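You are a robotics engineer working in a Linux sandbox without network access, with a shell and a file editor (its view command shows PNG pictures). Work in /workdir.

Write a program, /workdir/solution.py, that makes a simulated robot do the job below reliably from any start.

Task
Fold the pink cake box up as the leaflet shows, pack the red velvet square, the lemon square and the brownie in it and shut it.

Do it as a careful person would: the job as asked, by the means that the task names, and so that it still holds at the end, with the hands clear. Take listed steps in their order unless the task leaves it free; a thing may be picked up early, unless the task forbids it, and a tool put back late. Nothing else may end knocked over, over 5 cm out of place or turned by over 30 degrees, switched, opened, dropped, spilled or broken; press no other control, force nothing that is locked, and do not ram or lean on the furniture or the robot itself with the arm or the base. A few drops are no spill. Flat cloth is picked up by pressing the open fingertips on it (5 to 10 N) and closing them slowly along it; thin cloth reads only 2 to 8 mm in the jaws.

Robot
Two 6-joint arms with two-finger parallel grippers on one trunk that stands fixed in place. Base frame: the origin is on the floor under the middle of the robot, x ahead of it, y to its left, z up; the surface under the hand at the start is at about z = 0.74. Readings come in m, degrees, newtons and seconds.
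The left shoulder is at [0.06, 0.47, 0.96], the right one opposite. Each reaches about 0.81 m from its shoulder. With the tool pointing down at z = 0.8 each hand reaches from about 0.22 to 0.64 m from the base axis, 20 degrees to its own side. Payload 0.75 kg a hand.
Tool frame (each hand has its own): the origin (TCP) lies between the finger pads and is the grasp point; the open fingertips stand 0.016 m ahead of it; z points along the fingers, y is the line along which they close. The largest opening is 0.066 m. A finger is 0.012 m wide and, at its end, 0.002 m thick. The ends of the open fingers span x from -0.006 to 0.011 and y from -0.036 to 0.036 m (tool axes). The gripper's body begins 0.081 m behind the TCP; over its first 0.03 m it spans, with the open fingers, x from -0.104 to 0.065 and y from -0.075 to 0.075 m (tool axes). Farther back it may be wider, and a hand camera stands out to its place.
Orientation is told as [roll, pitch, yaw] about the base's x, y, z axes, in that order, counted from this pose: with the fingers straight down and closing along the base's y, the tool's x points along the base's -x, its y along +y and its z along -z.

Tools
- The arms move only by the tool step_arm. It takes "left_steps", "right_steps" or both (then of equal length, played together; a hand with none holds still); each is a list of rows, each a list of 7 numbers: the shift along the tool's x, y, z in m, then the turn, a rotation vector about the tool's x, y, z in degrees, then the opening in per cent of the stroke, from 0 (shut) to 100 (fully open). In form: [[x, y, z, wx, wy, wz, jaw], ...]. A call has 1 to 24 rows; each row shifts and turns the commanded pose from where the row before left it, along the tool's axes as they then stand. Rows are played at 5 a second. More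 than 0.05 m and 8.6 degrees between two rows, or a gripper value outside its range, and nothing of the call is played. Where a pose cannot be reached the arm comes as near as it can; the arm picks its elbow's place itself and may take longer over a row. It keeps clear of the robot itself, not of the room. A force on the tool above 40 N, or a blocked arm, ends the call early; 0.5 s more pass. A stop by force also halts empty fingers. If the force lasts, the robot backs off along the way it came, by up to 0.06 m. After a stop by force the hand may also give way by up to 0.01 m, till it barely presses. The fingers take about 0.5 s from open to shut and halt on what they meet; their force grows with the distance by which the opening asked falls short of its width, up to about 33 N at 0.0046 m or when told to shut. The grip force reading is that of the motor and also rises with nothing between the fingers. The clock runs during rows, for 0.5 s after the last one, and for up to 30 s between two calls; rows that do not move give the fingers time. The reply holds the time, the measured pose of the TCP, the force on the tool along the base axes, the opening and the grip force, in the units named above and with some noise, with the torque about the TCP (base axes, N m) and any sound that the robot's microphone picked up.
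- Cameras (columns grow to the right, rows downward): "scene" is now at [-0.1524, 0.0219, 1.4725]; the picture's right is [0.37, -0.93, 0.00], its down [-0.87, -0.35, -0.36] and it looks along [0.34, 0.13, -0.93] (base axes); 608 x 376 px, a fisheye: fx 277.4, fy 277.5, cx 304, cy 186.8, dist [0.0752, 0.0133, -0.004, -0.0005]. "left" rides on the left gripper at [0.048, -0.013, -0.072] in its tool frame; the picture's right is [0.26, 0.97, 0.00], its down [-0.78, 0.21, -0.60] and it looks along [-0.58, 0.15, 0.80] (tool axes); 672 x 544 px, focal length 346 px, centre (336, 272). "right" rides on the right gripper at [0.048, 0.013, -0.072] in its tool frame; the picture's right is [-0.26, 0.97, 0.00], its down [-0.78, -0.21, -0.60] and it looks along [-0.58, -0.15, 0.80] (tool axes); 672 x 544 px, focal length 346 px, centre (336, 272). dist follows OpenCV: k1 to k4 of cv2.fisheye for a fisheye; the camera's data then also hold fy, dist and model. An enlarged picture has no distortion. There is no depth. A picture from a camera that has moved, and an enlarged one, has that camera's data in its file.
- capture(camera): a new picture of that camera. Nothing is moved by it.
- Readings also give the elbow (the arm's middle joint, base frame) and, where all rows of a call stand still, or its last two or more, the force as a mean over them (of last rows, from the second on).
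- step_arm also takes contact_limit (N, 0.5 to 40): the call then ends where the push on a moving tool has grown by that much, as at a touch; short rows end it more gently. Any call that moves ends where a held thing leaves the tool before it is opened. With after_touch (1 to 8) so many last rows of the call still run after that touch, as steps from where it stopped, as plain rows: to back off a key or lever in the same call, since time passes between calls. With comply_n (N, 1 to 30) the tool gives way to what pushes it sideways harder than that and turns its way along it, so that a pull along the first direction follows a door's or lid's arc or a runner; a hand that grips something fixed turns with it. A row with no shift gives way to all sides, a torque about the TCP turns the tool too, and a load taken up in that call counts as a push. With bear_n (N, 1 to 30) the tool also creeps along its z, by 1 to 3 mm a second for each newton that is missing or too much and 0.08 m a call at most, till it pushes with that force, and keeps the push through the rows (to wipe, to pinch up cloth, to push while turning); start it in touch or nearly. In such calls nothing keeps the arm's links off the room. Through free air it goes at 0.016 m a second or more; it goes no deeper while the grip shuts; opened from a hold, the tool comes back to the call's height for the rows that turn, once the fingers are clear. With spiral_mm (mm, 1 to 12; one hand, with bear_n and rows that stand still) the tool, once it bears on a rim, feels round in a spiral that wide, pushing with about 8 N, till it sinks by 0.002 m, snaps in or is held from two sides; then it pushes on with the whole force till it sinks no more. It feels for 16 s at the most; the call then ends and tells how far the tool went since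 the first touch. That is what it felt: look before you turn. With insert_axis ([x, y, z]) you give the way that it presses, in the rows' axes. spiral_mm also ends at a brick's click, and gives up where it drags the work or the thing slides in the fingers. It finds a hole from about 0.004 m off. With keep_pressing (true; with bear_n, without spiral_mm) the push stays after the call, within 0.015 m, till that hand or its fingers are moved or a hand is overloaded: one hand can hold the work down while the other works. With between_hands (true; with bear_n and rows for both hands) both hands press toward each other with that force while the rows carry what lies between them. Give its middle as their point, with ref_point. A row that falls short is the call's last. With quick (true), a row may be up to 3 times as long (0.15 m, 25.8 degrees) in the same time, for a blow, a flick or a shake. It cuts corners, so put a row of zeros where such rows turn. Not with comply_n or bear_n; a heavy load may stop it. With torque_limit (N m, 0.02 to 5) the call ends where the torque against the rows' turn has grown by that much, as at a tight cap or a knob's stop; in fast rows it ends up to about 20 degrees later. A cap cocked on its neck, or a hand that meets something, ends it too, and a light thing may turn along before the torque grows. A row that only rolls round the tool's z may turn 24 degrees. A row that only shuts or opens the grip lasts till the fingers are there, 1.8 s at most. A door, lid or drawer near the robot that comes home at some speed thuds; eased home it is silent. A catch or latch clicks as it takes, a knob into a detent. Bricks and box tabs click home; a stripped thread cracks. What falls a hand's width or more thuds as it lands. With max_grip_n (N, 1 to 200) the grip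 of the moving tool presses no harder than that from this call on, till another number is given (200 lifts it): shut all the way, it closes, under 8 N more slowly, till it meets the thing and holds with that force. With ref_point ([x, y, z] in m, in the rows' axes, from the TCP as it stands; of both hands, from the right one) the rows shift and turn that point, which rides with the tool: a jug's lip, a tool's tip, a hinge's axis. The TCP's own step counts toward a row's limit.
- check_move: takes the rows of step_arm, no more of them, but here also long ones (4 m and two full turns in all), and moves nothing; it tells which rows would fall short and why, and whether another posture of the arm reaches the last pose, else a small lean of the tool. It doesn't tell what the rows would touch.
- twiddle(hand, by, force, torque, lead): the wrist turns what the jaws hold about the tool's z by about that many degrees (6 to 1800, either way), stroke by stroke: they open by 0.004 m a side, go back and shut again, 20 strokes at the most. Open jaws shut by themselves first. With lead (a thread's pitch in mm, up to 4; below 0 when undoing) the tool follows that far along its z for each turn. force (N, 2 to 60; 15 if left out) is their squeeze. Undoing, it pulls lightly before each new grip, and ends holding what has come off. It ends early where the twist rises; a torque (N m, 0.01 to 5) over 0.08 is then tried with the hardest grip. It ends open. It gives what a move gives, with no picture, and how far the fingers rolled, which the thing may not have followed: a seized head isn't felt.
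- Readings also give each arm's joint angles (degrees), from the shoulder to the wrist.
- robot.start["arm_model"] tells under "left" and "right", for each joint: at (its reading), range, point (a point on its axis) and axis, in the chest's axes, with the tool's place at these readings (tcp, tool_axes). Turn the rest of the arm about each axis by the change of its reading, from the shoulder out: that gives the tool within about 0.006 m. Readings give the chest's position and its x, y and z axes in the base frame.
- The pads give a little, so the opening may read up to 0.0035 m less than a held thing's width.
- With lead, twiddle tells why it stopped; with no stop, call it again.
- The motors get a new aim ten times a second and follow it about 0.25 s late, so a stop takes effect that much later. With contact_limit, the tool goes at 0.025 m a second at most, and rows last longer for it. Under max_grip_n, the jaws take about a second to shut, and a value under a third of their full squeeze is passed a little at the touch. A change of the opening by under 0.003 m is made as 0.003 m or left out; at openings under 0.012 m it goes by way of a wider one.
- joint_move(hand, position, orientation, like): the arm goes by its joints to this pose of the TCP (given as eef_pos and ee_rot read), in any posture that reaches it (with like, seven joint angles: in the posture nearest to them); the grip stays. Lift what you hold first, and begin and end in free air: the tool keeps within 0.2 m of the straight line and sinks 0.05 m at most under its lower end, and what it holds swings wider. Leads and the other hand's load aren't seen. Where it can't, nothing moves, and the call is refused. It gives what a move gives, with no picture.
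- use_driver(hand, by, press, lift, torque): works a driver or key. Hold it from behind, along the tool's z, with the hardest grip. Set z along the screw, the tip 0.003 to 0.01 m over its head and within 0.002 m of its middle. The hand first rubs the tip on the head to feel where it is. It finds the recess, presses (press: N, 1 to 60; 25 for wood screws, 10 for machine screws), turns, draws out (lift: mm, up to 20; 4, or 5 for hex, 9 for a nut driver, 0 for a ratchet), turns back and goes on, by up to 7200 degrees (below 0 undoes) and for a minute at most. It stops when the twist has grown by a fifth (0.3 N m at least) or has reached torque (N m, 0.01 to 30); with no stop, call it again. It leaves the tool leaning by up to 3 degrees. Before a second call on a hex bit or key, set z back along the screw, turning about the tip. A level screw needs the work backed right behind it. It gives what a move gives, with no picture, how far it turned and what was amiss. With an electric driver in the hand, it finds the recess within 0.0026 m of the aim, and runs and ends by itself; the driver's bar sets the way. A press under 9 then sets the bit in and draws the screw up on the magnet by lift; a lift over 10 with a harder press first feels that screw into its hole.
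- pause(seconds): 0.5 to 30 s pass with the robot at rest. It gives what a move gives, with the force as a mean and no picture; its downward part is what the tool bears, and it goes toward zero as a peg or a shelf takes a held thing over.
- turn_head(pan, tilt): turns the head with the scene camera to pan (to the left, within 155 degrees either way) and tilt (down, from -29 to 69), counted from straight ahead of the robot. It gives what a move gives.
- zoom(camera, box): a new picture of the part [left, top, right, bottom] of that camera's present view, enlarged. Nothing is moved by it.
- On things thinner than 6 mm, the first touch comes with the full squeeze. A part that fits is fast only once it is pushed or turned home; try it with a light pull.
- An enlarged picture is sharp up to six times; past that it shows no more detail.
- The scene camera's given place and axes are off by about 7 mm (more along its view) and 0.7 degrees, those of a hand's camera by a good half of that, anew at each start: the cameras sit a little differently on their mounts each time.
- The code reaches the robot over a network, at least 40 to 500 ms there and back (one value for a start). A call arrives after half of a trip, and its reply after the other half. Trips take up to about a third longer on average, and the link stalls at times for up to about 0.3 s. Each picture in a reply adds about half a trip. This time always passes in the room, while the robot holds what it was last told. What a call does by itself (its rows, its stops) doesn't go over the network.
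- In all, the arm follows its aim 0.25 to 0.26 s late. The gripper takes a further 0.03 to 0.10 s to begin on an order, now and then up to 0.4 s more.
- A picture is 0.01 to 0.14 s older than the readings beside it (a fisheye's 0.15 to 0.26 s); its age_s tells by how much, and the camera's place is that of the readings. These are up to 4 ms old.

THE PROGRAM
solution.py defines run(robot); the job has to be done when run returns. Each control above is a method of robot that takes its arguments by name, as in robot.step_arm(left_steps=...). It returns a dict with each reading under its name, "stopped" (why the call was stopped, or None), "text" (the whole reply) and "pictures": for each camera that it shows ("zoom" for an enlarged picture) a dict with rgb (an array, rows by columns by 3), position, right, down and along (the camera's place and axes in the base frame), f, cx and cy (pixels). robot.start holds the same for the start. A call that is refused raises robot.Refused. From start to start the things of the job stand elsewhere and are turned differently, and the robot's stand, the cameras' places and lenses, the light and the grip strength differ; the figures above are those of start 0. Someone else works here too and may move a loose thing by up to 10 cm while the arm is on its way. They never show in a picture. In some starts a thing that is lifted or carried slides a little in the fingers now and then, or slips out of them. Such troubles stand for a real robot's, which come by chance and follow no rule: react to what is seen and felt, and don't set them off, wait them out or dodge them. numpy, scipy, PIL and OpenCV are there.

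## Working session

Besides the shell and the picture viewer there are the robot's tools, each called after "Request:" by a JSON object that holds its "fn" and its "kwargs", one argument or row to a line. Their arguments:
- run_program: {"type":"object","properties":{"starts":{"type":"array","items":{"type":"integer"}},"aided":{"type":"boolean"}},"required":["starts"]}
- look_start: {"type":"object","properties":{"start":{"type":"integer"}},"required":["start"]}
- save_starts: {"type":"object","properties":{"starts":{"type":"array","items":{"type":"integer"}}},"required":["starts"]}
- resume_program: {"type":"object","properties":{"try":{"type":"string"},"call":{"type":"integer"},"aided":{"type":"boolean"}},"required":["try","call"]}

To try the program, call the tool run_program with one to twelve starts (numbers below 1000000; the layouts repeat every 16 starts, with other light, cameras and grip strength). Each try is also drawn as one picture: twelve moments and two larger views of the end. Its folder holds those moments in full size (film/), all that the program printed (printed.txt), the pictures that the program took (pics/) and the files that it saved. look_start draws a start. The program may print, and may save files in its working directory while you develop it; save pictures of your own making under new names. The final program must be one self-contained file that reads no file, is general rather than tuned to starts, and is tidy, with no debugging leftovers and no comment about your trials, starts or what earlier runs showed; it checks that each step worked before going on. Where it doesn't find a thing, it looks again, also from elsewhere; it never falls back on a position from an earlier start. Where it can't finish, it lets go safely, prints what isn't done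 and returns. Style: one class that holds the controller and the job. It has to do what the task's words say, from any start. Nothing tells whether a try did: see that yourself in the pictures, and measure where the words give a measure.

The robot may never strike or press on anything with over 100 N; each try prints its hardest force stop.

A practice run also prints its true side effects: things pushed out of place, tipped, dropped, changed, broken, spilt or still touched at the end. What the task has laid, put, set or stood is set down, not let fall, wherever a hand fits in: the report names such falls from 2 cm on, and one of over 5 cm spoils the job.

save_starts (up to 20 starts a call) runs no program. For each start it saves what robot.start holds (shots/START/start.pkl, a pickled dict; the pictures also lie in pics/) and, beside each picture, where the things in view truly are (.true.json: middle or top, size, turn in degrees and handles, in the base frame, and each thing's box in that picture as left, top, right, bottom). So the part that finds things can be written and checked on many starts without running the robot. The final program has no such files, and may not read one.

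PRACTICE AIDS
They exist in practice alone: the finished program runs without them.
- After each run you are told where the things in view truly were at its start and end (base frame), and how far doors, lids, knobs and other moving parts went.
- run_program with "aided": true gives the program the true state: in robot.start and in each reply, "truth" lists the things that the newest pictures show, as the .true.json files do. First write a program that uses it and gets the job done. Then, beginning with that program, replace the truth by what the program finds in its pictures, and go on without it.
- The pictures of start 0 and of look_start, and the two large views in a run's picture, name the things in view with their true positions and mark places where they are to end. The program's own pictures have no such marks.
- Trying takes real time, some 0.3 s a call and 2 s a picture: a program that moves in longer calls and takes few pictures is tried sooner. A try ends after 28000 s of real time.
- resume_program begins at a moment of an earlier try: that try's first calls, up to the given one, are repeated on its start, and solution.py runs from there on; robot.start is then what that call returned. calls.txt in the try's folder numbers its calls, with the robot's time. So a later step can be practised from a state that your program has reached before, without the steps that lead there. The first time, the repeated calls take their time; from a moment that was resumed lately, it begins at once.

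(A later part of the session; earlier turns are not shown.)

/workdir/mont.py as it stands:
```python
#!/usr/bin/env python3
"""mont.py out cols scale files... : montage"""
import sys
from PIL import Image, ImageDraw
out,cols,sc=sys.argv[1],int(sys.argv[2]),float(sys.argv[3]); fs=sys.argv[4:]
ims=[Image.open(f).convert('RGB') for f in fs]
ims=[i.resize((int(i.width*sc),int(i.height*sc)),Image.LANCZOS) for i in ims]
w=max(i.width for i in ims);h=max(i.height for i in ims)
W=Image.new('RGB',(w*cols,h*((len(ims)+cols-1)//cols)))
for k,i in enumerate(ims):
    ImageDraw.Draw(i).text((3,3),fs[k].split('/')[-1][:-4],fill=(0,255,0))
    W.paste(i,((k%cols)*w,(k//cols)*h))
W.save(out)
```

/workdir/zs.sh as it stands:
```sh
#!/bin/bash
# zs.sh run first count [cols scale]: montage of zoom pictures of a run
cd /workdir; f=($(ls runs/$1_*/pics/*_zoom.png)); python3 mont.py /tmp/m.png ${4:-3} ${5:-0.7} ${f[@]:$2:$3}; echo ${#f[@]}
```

Request:
{"fn": "resume_program", "kwargs": {
  "try": "runs/031_start7",
  "call": 212,
  "aided": true
}}

```text
start 7: the program ran to its end; ended at 413 s after 42 calls; force stops 0; side effects: none; picture: runs/033_start7/film.png
truly, at the start (base frame, m): pink cake box middle [0.347, -0.011, 0.741], turned -82.0 degrees; red velvet square middle [0.338, 0.334, 0.755], turned 145.0 degrees; pink cake box inside top [0.351, -0.011, 0.743], turned -82.0 degrees; lemon square middle [0.418, 0.264, 0.754], turned 124.0 degrees; brownie middle [0.433, -0.307, 0.752], turned -84.0 degrees; pink cake box front wall middle [0.275, -0.021, 0.741], turned to -0.0 degrees (shut 90.0, open 0.0); pink cake box right front ear middle [0.294, -0.144, 0.741], turned to -0.0 degrees (shut 90.0, open 0.0); pink cake box right outer wall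 middle [0.367, -0.147, 0.741], turned to -0.0 degrees (shut 90.0, open 0.0); pink cake box right wall top middle [0.371, -0.179, 0.741], turned to -0.0 degrees (shut 90.0, open 0.0); pink cake box back wall middle [0.42, -0.001, 0.741], turned to -0.0 degrees (shut 90.0, open 0.0); pink cake box right back ear middle [0.436, -0.124, 0.741], turned to 0.0 degrees (shut 90.0, open 0.0); pink cake box left front ear middle [0.259, 0.101, 0.741], turned to -0.0 degrees (shut 90.0, open 0.0); pink cake box right inner wall middle [0.376, -0.211, 0.741], turned to 0.0 degrees (shut 90.0, open 0.0); pink cake box left outer wall middle [0.328, 0.125, 0.741], turned to -0.0 degrees (shut 90.0, open 0.0); pink cake box left back ear middle [0.401, 0.121, 0.741], turned to 0.0 degrees (shut 90.0, open 0.0); pink cake box lid middle [0.491, 0.009, 0.741], turned to -0.0 degrees (shut 90.0, open 0.0)
truly, at the end (base frame, m): pink cake box middle [0.38, -0.011, 0.741], turned -83.0 degrees; red velvet square middle [0.338, 0.334, 0.755], turned 145.0 degrees; pink cake box inside top [0.384, -0.011, 0.743], turned -83.0 degrees; lemon square middle [0.399, 0.245, 0.754], turned 142.0 degrees; brownie middle [0.433, -0.307, 0.752], turned -84.0 degrees; pink cake box left inner wall middle [0.355, 0.189, 0.742], turned to 0.1 degrees (shut 90.0, open 0.0); pink cake box left wall top middle [0.359, 0.157, 0.742], turned to 0.2 degrees (shut 90.0, open 0.0); pink cake box left lid wing middle [0.437, 0.114, 0.837], turned to 16.1 degrees (shut 90.0, open 0.0); pink cake box right wall top middle [0.393, -0.116, 0.801], turned to 70.1 degrees (shut 90.0, open 0.0); pink cake box right lid wing middle [0.471, -0.118, 0.836], turned to 3.1 degrees (shut 90.0, open 0.0); pink cake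 box left front ear middle [0.325, 0.096, 0.774], turned to 64.8 degrees (shut 90.0, open 0.0); pink cake box left outer wall middle [0.363, 0.125, 0.742], turned to 0.0 degrees (shut 90.0, open 0.0); pink cake box right front ear middle [0.354, -0.121, 0.774], turned to 89.1 degrees (shut 90.0, open 0.0); pink cake box right outer wall middle [0.393, -0.119, 0.771], turned to 89.5 degrees (shut 90.0, open 0.0); pink cake box left back ear middle [0.405, 0.111, 0.772], turned to 47.0 degrees (shut 90.0, open 0.0); pink cake box right inner wall middle [0.392, -0.112, 0.774], turned to 108.8 degrees (shut 90.0, open 0.0)
truly, parts that move: pink cake box front wall turns from 90 (shut) to 0 (open) degrees: -0 at the start, -0 to 63.4 on the way, 63.4 at the end; pink cake box right front ear turns from 90 (shut) to 0 (open) degrees: -0 at the start, -0 to 89.8 on the way, 89.1 at the end; pink cake box right outer wall turns from 90 (shut) to 0 (open) degrees: -0 at the start, -0 to 90.3 on the way, 89.5 at the end; pink cake box right wall top turns from 90 (shut) to 0 (open) degrees: -0 at the start, -0 to 74.6 on the way, 70.1 at the end; pink cake box back wall turns from 90 (shut) to 0 (open) degrees: -0 at the start, -0 to 73.6 on the way, 69.5 at the end; pink cake box right back ear turns from 90 (shut) to 0 (open) degrees: 0 at the start, 0 to 89.8 on the way, 89.1 at the end; pink cake box left front ear turns from 90 (shut) to 0 (open) degrees: -0 at the start, -0 to 82.4 on the way, 64.8 at the end; pink cake box right inner wall turns from 90 (shut) to 0 (open) degrees: 0 at the start, 0 to 108.9 on the way, 108.8 at the end
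lift | front63 back72 Lfear65 Lbear47 Lwing16 Rfear78 Router16 Rinner12 | d -0.4 0.2 -0.1 tilt 0 | l-1,1,-1 r-1,0,0
MARK a 226
under | front63 back72 Lfear65 Lbear47 Rfear78 Rbear63 Router16 Rinner12 | d -0.3 0.2 0.0 tilt 0 | l-1,1,0 r-1,-1,0
60,12 | front63 back70 Lfear65 Lbear47 Rfear78 Rbear71 Rwing3 Router52 Rtop10 Rinner23 | d -0.3 0.2 -0.0 tilt 0 | l-1,1,0 r-4,4,2
90,12 | front63 back70 Lfear65 Lbear47 Rfear85 Rbear86 Rwing3 Router82 Rtop9 Rinner21 | d -0.3 0.2 -0.0 tilt 0 | l-1,1,0 r-5,1,0
92,60 | front63 back70 Lfear65 Lbear47 Rfear90 Rbear90 Rwing3 Router90 Rtop29 Rinner33 | d -0.3 0.2 -0.0 tilt 0 | l-1,1,0 r-6,1,-1
92,90 | front63 back70 Lfear65 Lbear47 Rfear86 Rbear87 Rwing3 Router84 Rtop69 Rinner34 | d -0.4 0.2 -0.0 tilt 0 | l-1,1,0 r-4,-4,-5
91,120 | front63 back70 Lfear65 Lbear47 Rfear85 Rbear86 Rwing3 Router82 Rtop74 Rinner56 | d -0.3 0.1 -0.0 tilt 0 | l-1,1,0 r-2,-6,-2
90,150 | front63 back70 Lfear65 Lbear47 Rfear88 Rbear88 Rwing3 Router87 Rtop73 Rinner88 | d -0.3 0.2 -0.0 tilt 0 | l-1,1,0 r-1,-3,0
90,180 | front63 back70 Lfear65 Lbear47 Rfear89 Rbear89 Rwing3 Router89 Rtop74 Rinner98 | d -0.4 -0.4 -0.1 tilt 0 | l-1,0,0 r-2,7,4
squeeze | front63 back70 Lfear65 Lbear47 Rfear89 Rbear89 Rwing3 Router90 Rtop71 Rinner109 | d -0.4 -0.5 -0.1 tilt 0 | l-1,0,0 r-2,5,4
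open | front63 back70 Lfear65 Lbear47 Rfear89 Rbear89 Rwing3 Router90 Rtop72 Rinner108 | d -0.4 -0.5 -0.1 tilt 0 | l-1,0,0 r-3,0,0
off | front63 back70 Lfear65 Lbear47 Rfear89 Rbear89 Rwing3 Router90 Rtop70 Rinner109 | d -0.6 -0.5 -0.2 tilt 0 | l-1,0,0 r-4,0,-2
MARK b 251
right | front63 back69 Lfear65 Lbear47 Lwing16 Rfear89 Rwing3 Router90 Rtop70 Rinner109 | d -0.9 -0.2 -0.1 tilt 0 | l-2,0,3 r-4,1,1
MARK c 254
```

```bash
cd /workdir
tail -12 runs/033_start7/calls.txt | cut -c1-250; grep -il "click" runs/033_start7/* 2>/dev/null; n=$(ls runs/033_start7/pics/*_zoom.png | wc -l); ./zs.sh 033 $((n-2)) 2 2 1
```

```text
243 395.9 s zoom
244 397.4 s step_arm
245 397.6 s zoom
246 399.7 s step_arm
247 399.9 s zoom
248 401.4 s step_arm
249 401.6 s zoom
250 403.9 s step_arm
251 404.1 s zoom
252 407.8 s step_arm
253 412.6 s step_arm
254 412.7 s zoom
14
```

View /tmp/m.png

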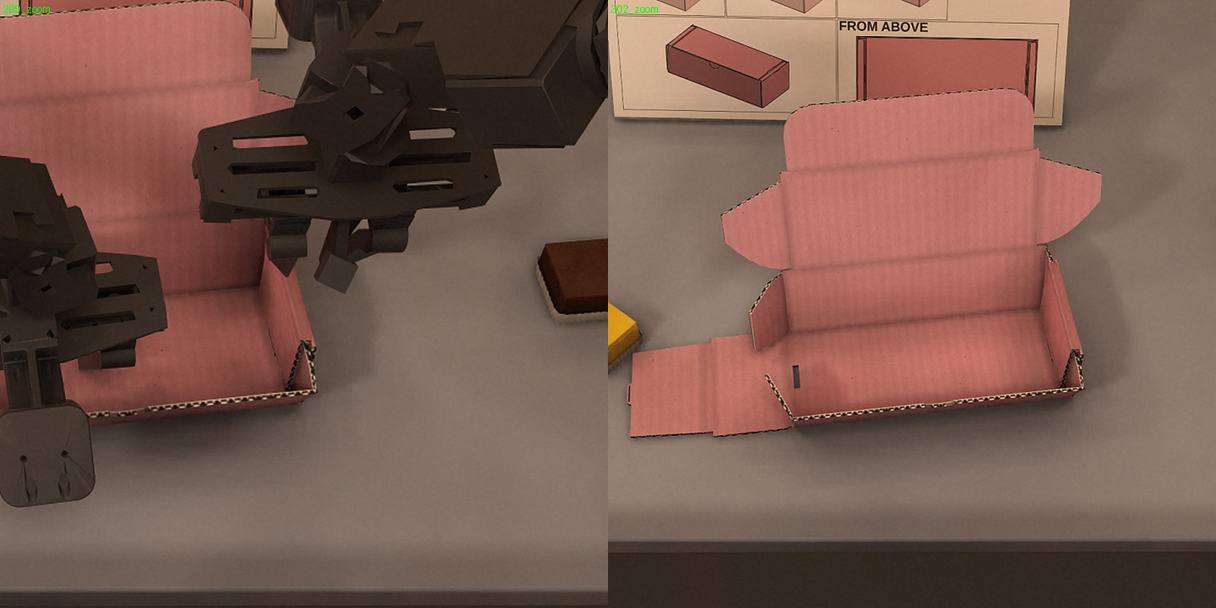

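```bash
cd /workdir; ls dev; wc -l dev/*.py; cat mk.sh zs.sh
```

```text
core.py
dbg.py
e1.py
e10.py
e11.py
e12.py
e13.py
e13a.py
e14.py
e15.py
e16.py
e17.py
e18.py
e19.py
e2.py
e20.py
e21.py
e3.py
e4.py
e5.py
e6.py
e7.py
e8.py
e9.py
kin.py
lib0.py
mock.py
model.py
pnp.py
pnp2.py
steps.py
top.py
  165 dev/core.py
   71 dev/dbg.py
   29 dev/e1.py
   27 dev/e10.py
   12 dev/e11.py
    4 dev/e12.py
    9 dev/e13.py
    9 dev/e13a.py
    9 dev/e14.py
    5 dev/e15.py
    7 dev/e16.py
    5 dev/e17.py
    5 dev/e18.py
    3 dev/e19.py
   26 dev/e2.py
    7 dev/e20.py
    5 dev/e21.py
   13 dev/e3.py
    8 dev/e4.py
   15 dev/e5.py
   11 dev/e6.py
   14 dev/e7.py
   20 dev/e8.py
   24 dev/e9.py
   27 dev/kin.py
   37 dev/lib0.py
   45 dev/mock.py
   66 dev/model.py
   42 dev/pnp.py
   35 dev/pnp2.py
   90 dev/steps.py
   13 dev/top.py
  858 total
#!/bin/bash
cd /workdir; cat dev/core.py dev/pnp2.py dev/model.py dev/steps.py dev/dbg.py "$@" > solution.py; python3 dev/mock.py $V 2>&1 | grep -v '^ *[~^]*$' | tail -${T:-12} | cut -c1-200
#!/bin/bash
# zs.sh run first count [cols scale]: montage of zoom pictures of a run
cd /workdir; f=($(ls runs/$1_*/pics/*_zoom.png)); python3 mont.py /tmp/m.png ${4:-3} ${5:-0.7} ${f[@]:$2:$3}; echo ${#f[@]}
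```

```bash
cd /workdir; cat dev/core.py dev/model.py
```

```text
import numpy as np, cv2, time, pickle
from types import SimpleNamespace as NS
from scipy.spatial.transform import Rotation as Rot
np.set_printoptions(precision=4,suppress=True,linewidth=200)
R0=np.diag([-1.,1,-1]); HANDS=('left','right'); SIDE={'left':1,'right':-1}
TABLE=0.74; CARD=0.0028; TIP=np.array([0.0022,0,0.016]); IDX=[0,1,3,4,5,6]
def rpy2R(a): return Rot.from_euler('xyz',a,degrees=True).as_matrix()@R0
def R2rpy(R): return Rot.from_matrix(R@R0).as_euler('xyz',degrees=True)
def unit(v): v=np.asarray(v,float); return v/np.linalg.norm(v)
def frame(z,y):
    z=unit(z); y=np.asarray(y,float); y=unit(y-z*(y@z)); return np.column_stack([np.cross(y,z),y,z])
def expm(w): return cv2.Rodrigues(np.asarray(w,float))[0]
def logm(R): return Rot.from_matrix(R).as_rotvec()
def rz(d): return expm([0,0,np.radians(d)])
def ortho(M): u,_,vt=np.linalg.svd(M); return u@vt
def camR(c): return ortho(np.column_stack([c['right'],c['down'],c['along']]))
def proj(c,R,p,X):
    Y=(X-p)@R; z=np.maximum(Y[:,2],1e-3); return np.column_stack([c['cx']+c['f']*Y[:,0]/z,c['cy']+c['f']*Y[:,1]/z]),Y[:,2]
def samp(im,uv): return cv2.remap(im,uv[...,0].astype('f4')-.5,uv[...,1].astype('f4')-.5,cv2.INTER_LINEAR,borderMode=cv2.BORDER_REPLICATE)
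STIFF=np.array([70,200,260,12,40,10.])
NCAL=16
CALSD=np.r_[np.radians([1,1,1,2,2,3]),[.003]*3,[.001]*3,np.radians([1,2,5,5])]
class Core:
    def __init__(s,robot):
        s.r=robot; s.last=robot.start; s.arm={}
        for h in HANDS:
            m=robot.start['arm_model'][h]; c=np.array(robot.start['chest position'])
            a=s.arm[h]=NS(q0=np.radians(np.array(m['at'])[IDX]),lim=np.radians(np.array(m['range'])[IDX]),pt=np.array(m['point'])[IDX]+c,
                ax=np.array([unit(m['axis'][i]) for i in IDX]),tcp=np.array(m['tcp'])+c,R=ortho(np.array(m['tool_axes']).T),
                cal=np.zeros(NCAL),force=np.zeros(6),jaw=100.,dir=np.zeros(6),cam=None,
                ff={1:np.radians([.14,1.0,.4,.15,.2,.15]),-1:-np.radians([.14,1.0,.4,.15,.2,.15])})
            a.q=s.joints(h); a.cmd=s.fk(h,a.q)[:2]
    def fk(s,h,q):
        a=s.arm[h]; R=np.eye(3); t=np.zeros(3); P=np.empty((6,3)); A=np.empty((6,3))
        for i in range(6):
            P[i]=R@a.pt[i]+t; A[i]=R@a.ax[i]; R=R@expm(a.ax[i]*(q[i]-a.q0[i])); t=P[i]-R@a.pt[i]
        return R@a.tcp+t,R@a.R,P,A
    def levers(s,h,q):
        p,R,P,A=s.fk(h,q); M=np.array([P[4]]*3+[p-.09*R[:,2]]*3)-P
        return A[:,0]*M[:,1]-A[:,1]*M[:,0]
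    def true(s,h,q,cal=None):
        c=s.arm[h].cal if cal is None else cal
        p,R,P,A=s.fk(h,q+c[:6]+np.r_[0,c[12:16],0]*s.levers(h,q))
        return p+R@(c[6:9]+TIP)+c[9:12],R,P,A
    def ik(s,h,p,R,q,model=None):
        a=s.arm[h]; q=np.array(q,float); model=model or s.true
        for it in range(40):
            t,Q,P,A=model(h,q); e=np.r_[p-t,.2*logm(R@Q.T)]
            if np.linalg.norm(e)<3e-5: break
            J=np.vstack([np.cross(A,t-P).T,.2*A.T]); d=np.linalg.solve(J.T@J+2e-5*np.eye(6),J.T@e)
            q=np.clip(q+d*min(1,.3/np.abs(d).max()),a.lim[:,0]+.04,a.lim[:,1]-.04)
        return q,np.linalg.norm(e)
    def joints(s,h):
        q=np.radians(np.array(s.last[h+'_joint angles'])[IDX]); p,R,P,A=s.fk(h,q)
        J=np.vstack([np.cross(A,p-P).T/1e-4,A.T/5e-4]); e=np.r_[(s.last[h+'_eef_pos']-p)/1e-4,logm(rpy2R(s.last[h+'_ee_rot'])@R.T)/5e-4]
        return q+np.linalg.solve(J.T@J+np.eye(6)/5e-4**2,J.T@e)
    def tip(s,h): return s.true(h,s.joints(h))[:2]
    def aim(s,h): return s.true(h,s.arm[h].q)[:2]
    def sag(s,h,q): return np.radians([0,-2.4,-.6,-1,-1,0])*s.levers(h,q)+np.radians([0,-.72,-.2,0,0,0])
    def jm(s,h,p,R):
        a=s.arm[h]; ori=R2rpy(R).round(3); p=np.round(p,5)
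        s.last=s.r.joint_move(hand=h,position=p.tolist(),orientation=ori.tolist()); a.cmd=(np.array(p),rpy2R(ori)); a.q=s.joints(h); a.dir=np.zeros(6)
    def line(s,h,wps,step,ang):
        a=s.arm[h]; p,R=s.aim(h); q=a.q; jaw=a.jaw; f=a.force; out=[]
        for w in wps:
            P,Q=np.asarray(w[0],float),w[1]; J=w[2] if len(w)>2 else jaw; F=w[3] if len(w)>3 else f; r=logm(R.T@Q)
            n=max(1,int(np.ceil(max(np.linalg.norm(P-p)/step,np.degrees(np.linalg.norm(r))/ang)-.01)))
            for k in range(1,n+1):
                q,e=s.ik(h,p+(P-p)*k/n,R@expm(r*k/n),q)
                if e>.003: raise RuntimeError(f'unreachable {h} {e:.3f} {np.degrees(q).round(0)}')
                out.append((q,jaw+(J-jaw)*k/n,f+(F-f)*k/n))
            p,R,jaw,f=P,Q,J,F
        return out
    def rows(s,h,path):
        a=s.arm[h]; out=[]
        for q,jaw,*f in path:
            a.force=f[0] if f else a.force; dq=q-a.q; a.dir=np.where(np.abs(dq)>np.radians(.03),np.sign(dq),a.dir); a.q=q; a.jaw=jaw
            t,_,P,A=s.true(h,q); push=(np.cross(A,t-P)@a.force[:3]+A@a.force[3:])/STIFF
            p,R=s.fk(h,q+push-s.sag(h,q)+a.ff[1]*(a.dir>0)+a.ff[-1]*(a.dir<0))[:2]; c,C=a.cmd
            d=C.T@(p-c); w=logm(C.T@R); k=min(1,.0495/(np.linalg.norm(d)+1e-9),.149/(np.linalg.norm(w)+1e-9))
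            row=np.round(np.r_[d*k,np.degrees(w*k),jaw],5); out.append(row.tolist()); a.cmd=(c+C@row[:3],C@expm(np.radians(row[3:6])))
        return out
    def play(s,paths,hold=0,**kw):
        n=max(map(len,paths.values()))+hold
        R={h:s.rows(h,p+[p[-1]]*(n-len(p))) for h,p in paths.items()}
        for k in range(0,n,24):
            s.last=s.r.step_arm(**{h+'_steps':v[k:k+24] for h,v in R.items()},**kw)
            for l in s.last['text'].split('\n'):
                if not l.startswith(('time','left_','right_','chest','head','left joints','right joints','stop')): print('  TEXT',l[:300])
            if s.last['stopped']:
                print('STOP',s.last['stopped'])
                for h in HANDS: a=s.arm[h]; a.q=s.joints(h); a.cmd=s.fk(h,a.q-s.sag(h,a.q))[:2]; a.force=np.zeros(6)
                raise RuntimeError('stopped')
    def resync(s,h):
        a=s.arm[h]; q=a.q; s.jm(h,*s.fk(h,q-s.sag(h,q))[:2]); a.q=q; a.ff={d:d*np.radians([.14,1.0,.4,.15,.2,.15]) for d in(1,-1)}
    def go(s,left=None,right=None,step=.025,ang=5,hold=0,**kw):
        s.play({h:s.line(h,w,step,ang) for h,w in zip(HANDS,(left,right)) if w},hold,**kw)
    def settle(s,*hands,tol=.0012,n=4):
        for it in range(n):
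            paths={}
            for h in hands:
                a=s.arm[h]; q=s.joints(h); e=a.q-q
                if np.linalg.norm(s.true(h,q)[0]-s.aim(h)[0])<tol: continue
                big=np.abs(e)>np.radians([.04,.04,.06,.12,.12,.3])
                for d in(1,-1): a.ff[d]=a.ff[d]+np.clip(e,-.01,.01)*(a.dir==d)*big*.8
                a.dir=np.where(big,np.sign(e),a.dir); paths[h]=[(a.q,a.jaw)]
            if not paths: break
            s.play(paths,1)
    def err(s,h): return ((s.tip(h)[0]-s.aim(h)[0])*1000).round(1)
    def snap(s,h):
        r=s.r.capture(camera=h); c=r['pictures'][h]; s.truth={t['name'].replace('pink cake box ',''):t for t in r.get('truth',[])}
        c['q']=s.joints(h); c['hand']=h; return c
    # ---- fingers
    def fit_fingers(s,h,pics):
        a=s.arm[h]; c=pics[0]; pt,Rt=s.fk(h,c['q'])[:2]; R=Rt.T@camR(c); p=np.array([.0483,-.0128*SIDE[h],-.0728])
        I=cv2.GaussianBlur(np.median([k['rgb'].max(2) for k in pics],0).astype('f4'),(0,0),.8)
        P=[];T=[]
        for g in(1,-1):
            y=g*.0333
            for d in np.linspace(.002,.04,12):
                P+=[[-.0027-.351*d,y+g*.0955*d,.016-d],[.0071+.202*d,y+g*(.0022+.4385*d),.016-d]]; T+=[[-.351,g*.0955,-1],[.202,g*.4385,-1]]
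            for x in np.linspace(-.001,.005,6): P.append([x,y,.016]);T.append([1,0,0])
        P=np.array(P);T=np.array(T); C=np.column_stack([np.full(len(P),.002),np.sign(P[:,1])*.0345,P[:,2]-.004]); x=np.zeros(6)
        f=lambda x,X:proj(c,expm(x[3:])@R,p+x[:3],X)[0]
        for W in(45,30,15,8,4,3):
            uv=f(x,P); t=f(x,P+T*1e-4)-uv; nn=t[:,::-1]*[-1,1]/np.linalg.norm(t,axis=1)[:,None]; nn*=np.sign(((uv-f(x,C))*nn).sum(1))[:,None]
            k=np.arange(-W-1,W+1.1,.25); v=samp(I,uv[:,None]+nn[:,None]*k[None,:,None]); g=(v[:,8:]-v[:,:-8])*(v[:,:-8]<100); r=k[4:-4][g.argmax(1)]; ok=g.max(1)>20
            J=np.column_stack([((f(x+e*1e-5,P)-uv)*nn).sum(1)/1e-5 for e in np.eye(6)]); d=np.zeros(6); sc=max(W/6,.5); L=np.diag(1/np.array([.004]*3+[.004]*3)**2)
            for it in range(5):
                w=ok/(sc**2+(r-J@d)**2); d=np.linalg.solve((J.T*w)@J+L,(J.T*w)@r-L@x)
            x=x+d
        a.cam=(p+x[:3]-TIP,expm(x[3:])@R); print(h,'fingers',(x[:3]*1e3).round(1),np.degrees(x[3:]).round(2),ok.sum(),'rms',(r-J@d)[ok].std().round(2))
    def campose(s,c,cal=None):
        p,R=s.true(c['hand'],c['q'],cal)[:2]; t,C=s.arm[c['hand']].cam; return R@C,p+R@t
    def B(s,u,v,z=0.): return np.array([s.box[0],s.box[1],TABLE])+s.Rb@(np.array([u,v,z])/1000)
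    @property
    def Rb(s): return expm([0,0,s.box[2]])
    def inB(s,p): return (s.Rb.T@(p-[s.box[0],s.box[1],TABLE])*1000).round(1)
    def calibrate(s,pics):
        for h in HANDS: s.fit_fingers(h,[c for c in pics if c['hand']==h])
        P,N=outline()[:2]; P=P+[0,0,CARD]; obs=[]
        for c in pics:
            R,p=s.campose(c); f=fitcam(c,P,N,s.Rb.T@R,s.Rb.T@(p-s.B(0,0)))
            if f and f['n']>70 and f['n']>.85*f['nok']: obs.append((c,f,np.linalg.cholesky(np.linalg.inv(f['cov']*4+np.diag([.0005]*3+[.002]*3)**2)).T))
        def res(x):
            o=[x[:2*NCAL]/np.tile(CALSD,2)]; Rb=expm([0,0,x[-1]]); b=np.r_[x[-3:-1],TABLE]
            for c,f,L in obs:
                k=HANDS.index(c['hand'])*NCAL; R,p=s.campose(c,x[k:k+NCAL]); o.append(L@np.r_[Rb.T@(p-b)-f['p'],logm(Rb.T@R@f['R'].T)])
            return np.concatenate(o)
        from scipy.optimize import least_squares
        r=least_squares(res,np.r_[np.zeros(2*NCAL),s.box],x_scale=.01,loss='soft_l1',f_scale=2,max_nfev=12); x=r.x
        for k,h in enumerate(HANDS): s.arm[h].cal=x[k*NCAL:(k+1)*NCAL]; print(h,'cal',np.degrees(x[k*NCAL:][:6]).round(1),(x[k*NCAL:][6:12]*1e3).round(1),np.degrees(x[k*NCAL:][12:16]).round(1))
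        s.box=x[-3:]; print('box',s.box[:2],np.degrees(s.box[2]),len(obs),'of',len(pics),'res',r.fun[2*NCAL:].reshape(-1,6).std(0).round(2))
    def tool(s,h,tilt,az,roll):
        """tilt from vertical; az: box-frame heading of the fingers (0=+u, 90=+v; mirrored for the right hand); roll about z (0: jaws close horizontally, camera below)"""
        g=SIDE[h]; return s.Rb@rz(az*g)@expm([0,-np.radians(tilt),0])@R0@rz(roll*g)
    def survey(s):
        pics=[]
        for h in HANDS: s.jm(h,[0.3,0.25*SIDE[h],1.0],rpy2R([0,0,0]))
        for x,y,z,r,p,w in[(-.03,.13,.12,-10,10,0),(-.03,.14,.08,-15,20,-55),(0,.13,.10,-35,15,-30),(.02,.12,.09,-45,0,0),(-.03,.11,.09,-40,-10,30),(-.05,.12,.11,-20,0,60),(-.06,.12,.07,-10,10,20),(-.06,.12,.10,-30,-15,-40)]:
            s.go(**{h:[(s.B(0,0)+[x,y*g,z],rpy2R([r*g,p,0])@rz(w*g))] for h,g in SIDE.items()},hold=1)
            print(s.err('left'),s.err('right'),end=' -> '); s.settle(*HANDS); print(s.err('left'),s.err('right'))
            pics+=[s.snap(h) for h in HANDS]
        s.calibrate(pics)
    def state(s): return dict(arm={h:vars(a) for h,a in s.arm.items()},box=s.box)
def arcpts(c,r,a0,a1,n): return [(c[0]+r*np.cos(a),c[1]+r*np.sin(a)) for a in np.radians(np.linspace(a0,a1,n))]
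def both(H): return H+[(u,-v) for u,v in H[::-1] if v]
PANELS={'base':(None,None,None,both([(-44,108),(44,108)])),
 'front':('base',(-44,0),(0,1),both(arcpts((-102,0),11,0,90,5)+[(-102,105),(-44,105)])),
 'back':('base',(44,0),(0,-1),both([(44,105),(102,105)])),
 'lid':('back',(102,0),(0,-1),both([(102,97.2),(186.2,97.2)])),
 'flap':('lid',(186.2,0),(0,-1),both([(186.2,92)]+arcpts((216.3,70.5),21.5,90,0,6)))}
for g,k in((1,'L'),(-1,'R')):
    for n,par,v,H in[('fear','front',105,[(-99.3,105),(-99.3,119),(-84.3,144),(-50.8,144),(-47.2,140.5),(-47.2,105)]),
      ('bear','back',105,[(47.2,105),(47.2,140.5),(50.8,144),(84.3,144),(99.3,119),(99.3,105)]),
      ('wing','lid',97.2,[(104.6,97.2),(105.7,106),(109.3,115),(122.3,131),(141,145),(162.8,145),(178.8,97.2)]),
      ('outer','base',108,[(-45.3,108),(-45.3,166),(45.3,166),(45.3,108)]),('top',k+'outer',166,[(-41.6,166),(-41.6,173),(41.6,173),(41.6,166)]),
      ('inner',k+'top',173,[(-41.6,173),(-38.6,227.6),(38.6,227.6),(41.6,173)])]:
        PANELS[k+n]=(par,(0,g*v),(g,0),[(u,g*w) for u,w in H][::g])
def poses(ang):
    T={'base':(np.eye(3),np.zeros(3))}
    for n,(par,p,a,_) in PANELS.items():
        if par:
            R,t=T[par]; Q=expm(np.radians(ang.get(n,0))*np.array([*a,0.])); c=np.array([*p,1.4]); T[n]=(R@Q,t+R@(c-Q@c))
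    return T
def sind(a): return np.sin(np.radians(a))
def cosd(a): return np.cos(np.radians(a))
class Job(Core):
    def ori(s,h,lean,x=None,y=None):
        """lean: (u,v) degrees by which the wrist stands off the vertical (v outward); x or y: wanted direction of that tool axis (left hand's terms)"""
        t=np.hypot(*lean); z=-np.array([lean[0]*sind(t)/max(t,1e-9),lean[1]*sind(t)/max(t,1e-9),cosd(t)])
        R=frame(z,np.cross(z,x) if y is None else y); M=np.diag([1.,SIDE[h],1]); return s.Rb@M@R@M
    def W(s,h,p,R,jaw=0,d=None,finger=0):
        """waypoint that puts the fingertip (its corner foremost along d) at box point p (v mirrored)"""
        m=np.array([1,SIDE[h],1]); o=np.zeros(3)
        if d is not None:
            k=R.T@s.Rb@(unit(d)*m); o=np.clip(k*8,-1,1)*[.0049,.0022+jaw*.00033,0]
            if finger: o[1]=-np.sign(k[1])*jaw*.00033
        return (s.B(*(np.array(p,float)*m))-R@o,R,jaw)
    def fly(s,z=150,**goals):
        paths={}
        for h,w in goals.items():
            a=s.arm[h]; p,R=s.aim(h); P,Q,jaw=w; top=TABLE+z/1000
            up=s.line(h,[([p[0],p[1],max(top,p[2])],R)],.04,8); P1=np.array([P[0],P[1],max(top,P[2])]); q1=s.solve(h,P1,Q); q0=up[-1][0]
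            n=int(max(np.abs(q1-q0).max()/.11,np.linalg.norm(P1[:2]-p[:2])/.035,2))+1; mid=[]
            for k in range(1,n+1):
                q=q0+(q1-q0)*k/n; t=s.true(h,q0)[0]; mid.append((s.ik(h,t+(P1-t)*k/n,s.true(h,q)[1],q)[0],jaw))
            keep=a.q; a.q=mid[-1][0]; down=s.line(h,[w],.03,8); a.q=keep; paths[h]=up+mid+down
        s.play(paths,1)
    def solve(s,h,p,R):
        best=None
        for roll in(-2,0,2):
            q,e=s.ik(h,p,R,np.r_[np.radians([45,10,85,0,60]),roll]*[SIDE[h]*0+1,1,1,1,1,1])
            if best is None or e+1e-4*abs(q[3])<best[0]: best=(e+1e-4*abs(q[3]),q)
        if best[0]>.003: raise RuntimeError(f'unreachable {h} {best[0]:.3f} {p} {np.degrees(best[1]).round(0)}')
        return best[1]
    def press(s,F=12,**spots):
        s.fly(z=spots.pop('z',100),**{h:s.W(h,(u,v,14),R,jaw,(0,0,-1)) for h,(u,v,R,jaw) in spots.items()}); s.settle(*spots,tol=.002)
        s.go(step=.004,**{h:[s.W(h,(u,v,2),R,jaw,(0,0,-1))] for h,(u,v,R,jaw) in spots.items()})
        for h in spots: s.arm[h].force=np.array([0,0,-F,0,0,0.])
        s.play({h:[(s.arm[h].q,s.arm[h].jaw)] for h in spots},2)
    def lift(s,*hands,z=25):
        for h in hands: s.arm[h].force=np.zeros(6)
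        s.go(step=.008,**{h:[(s.aim(h)[0]+[0,0,z/1000],s.aim(h)[1])] for h in hands})
    def slide(s,goal):
        spot=lambda h:(0,125,s.ori(h,(0,20),x=(-1,0,0)),0); s.press(**{h:spot(h) for h in HANDS}); b0=s.box.copy(); W={h:[] for h in HANDS}
        for k in np.linspace(.2,1,5):
            s.box=b0+(np.array(goal)-b0)*k
            for h in HANDS: u,v,R,_=spot(h); W[h].append(s.W(h,(u,v,2),R,0,(0,0,-1)))
        s.go(step=.004,hold=2,**W); s.lift(*HANDS)
    def state(s): return dict(super().state(),**{k:getattr(s,k) for k in('ang','off') if hasattr(s,k)})
```

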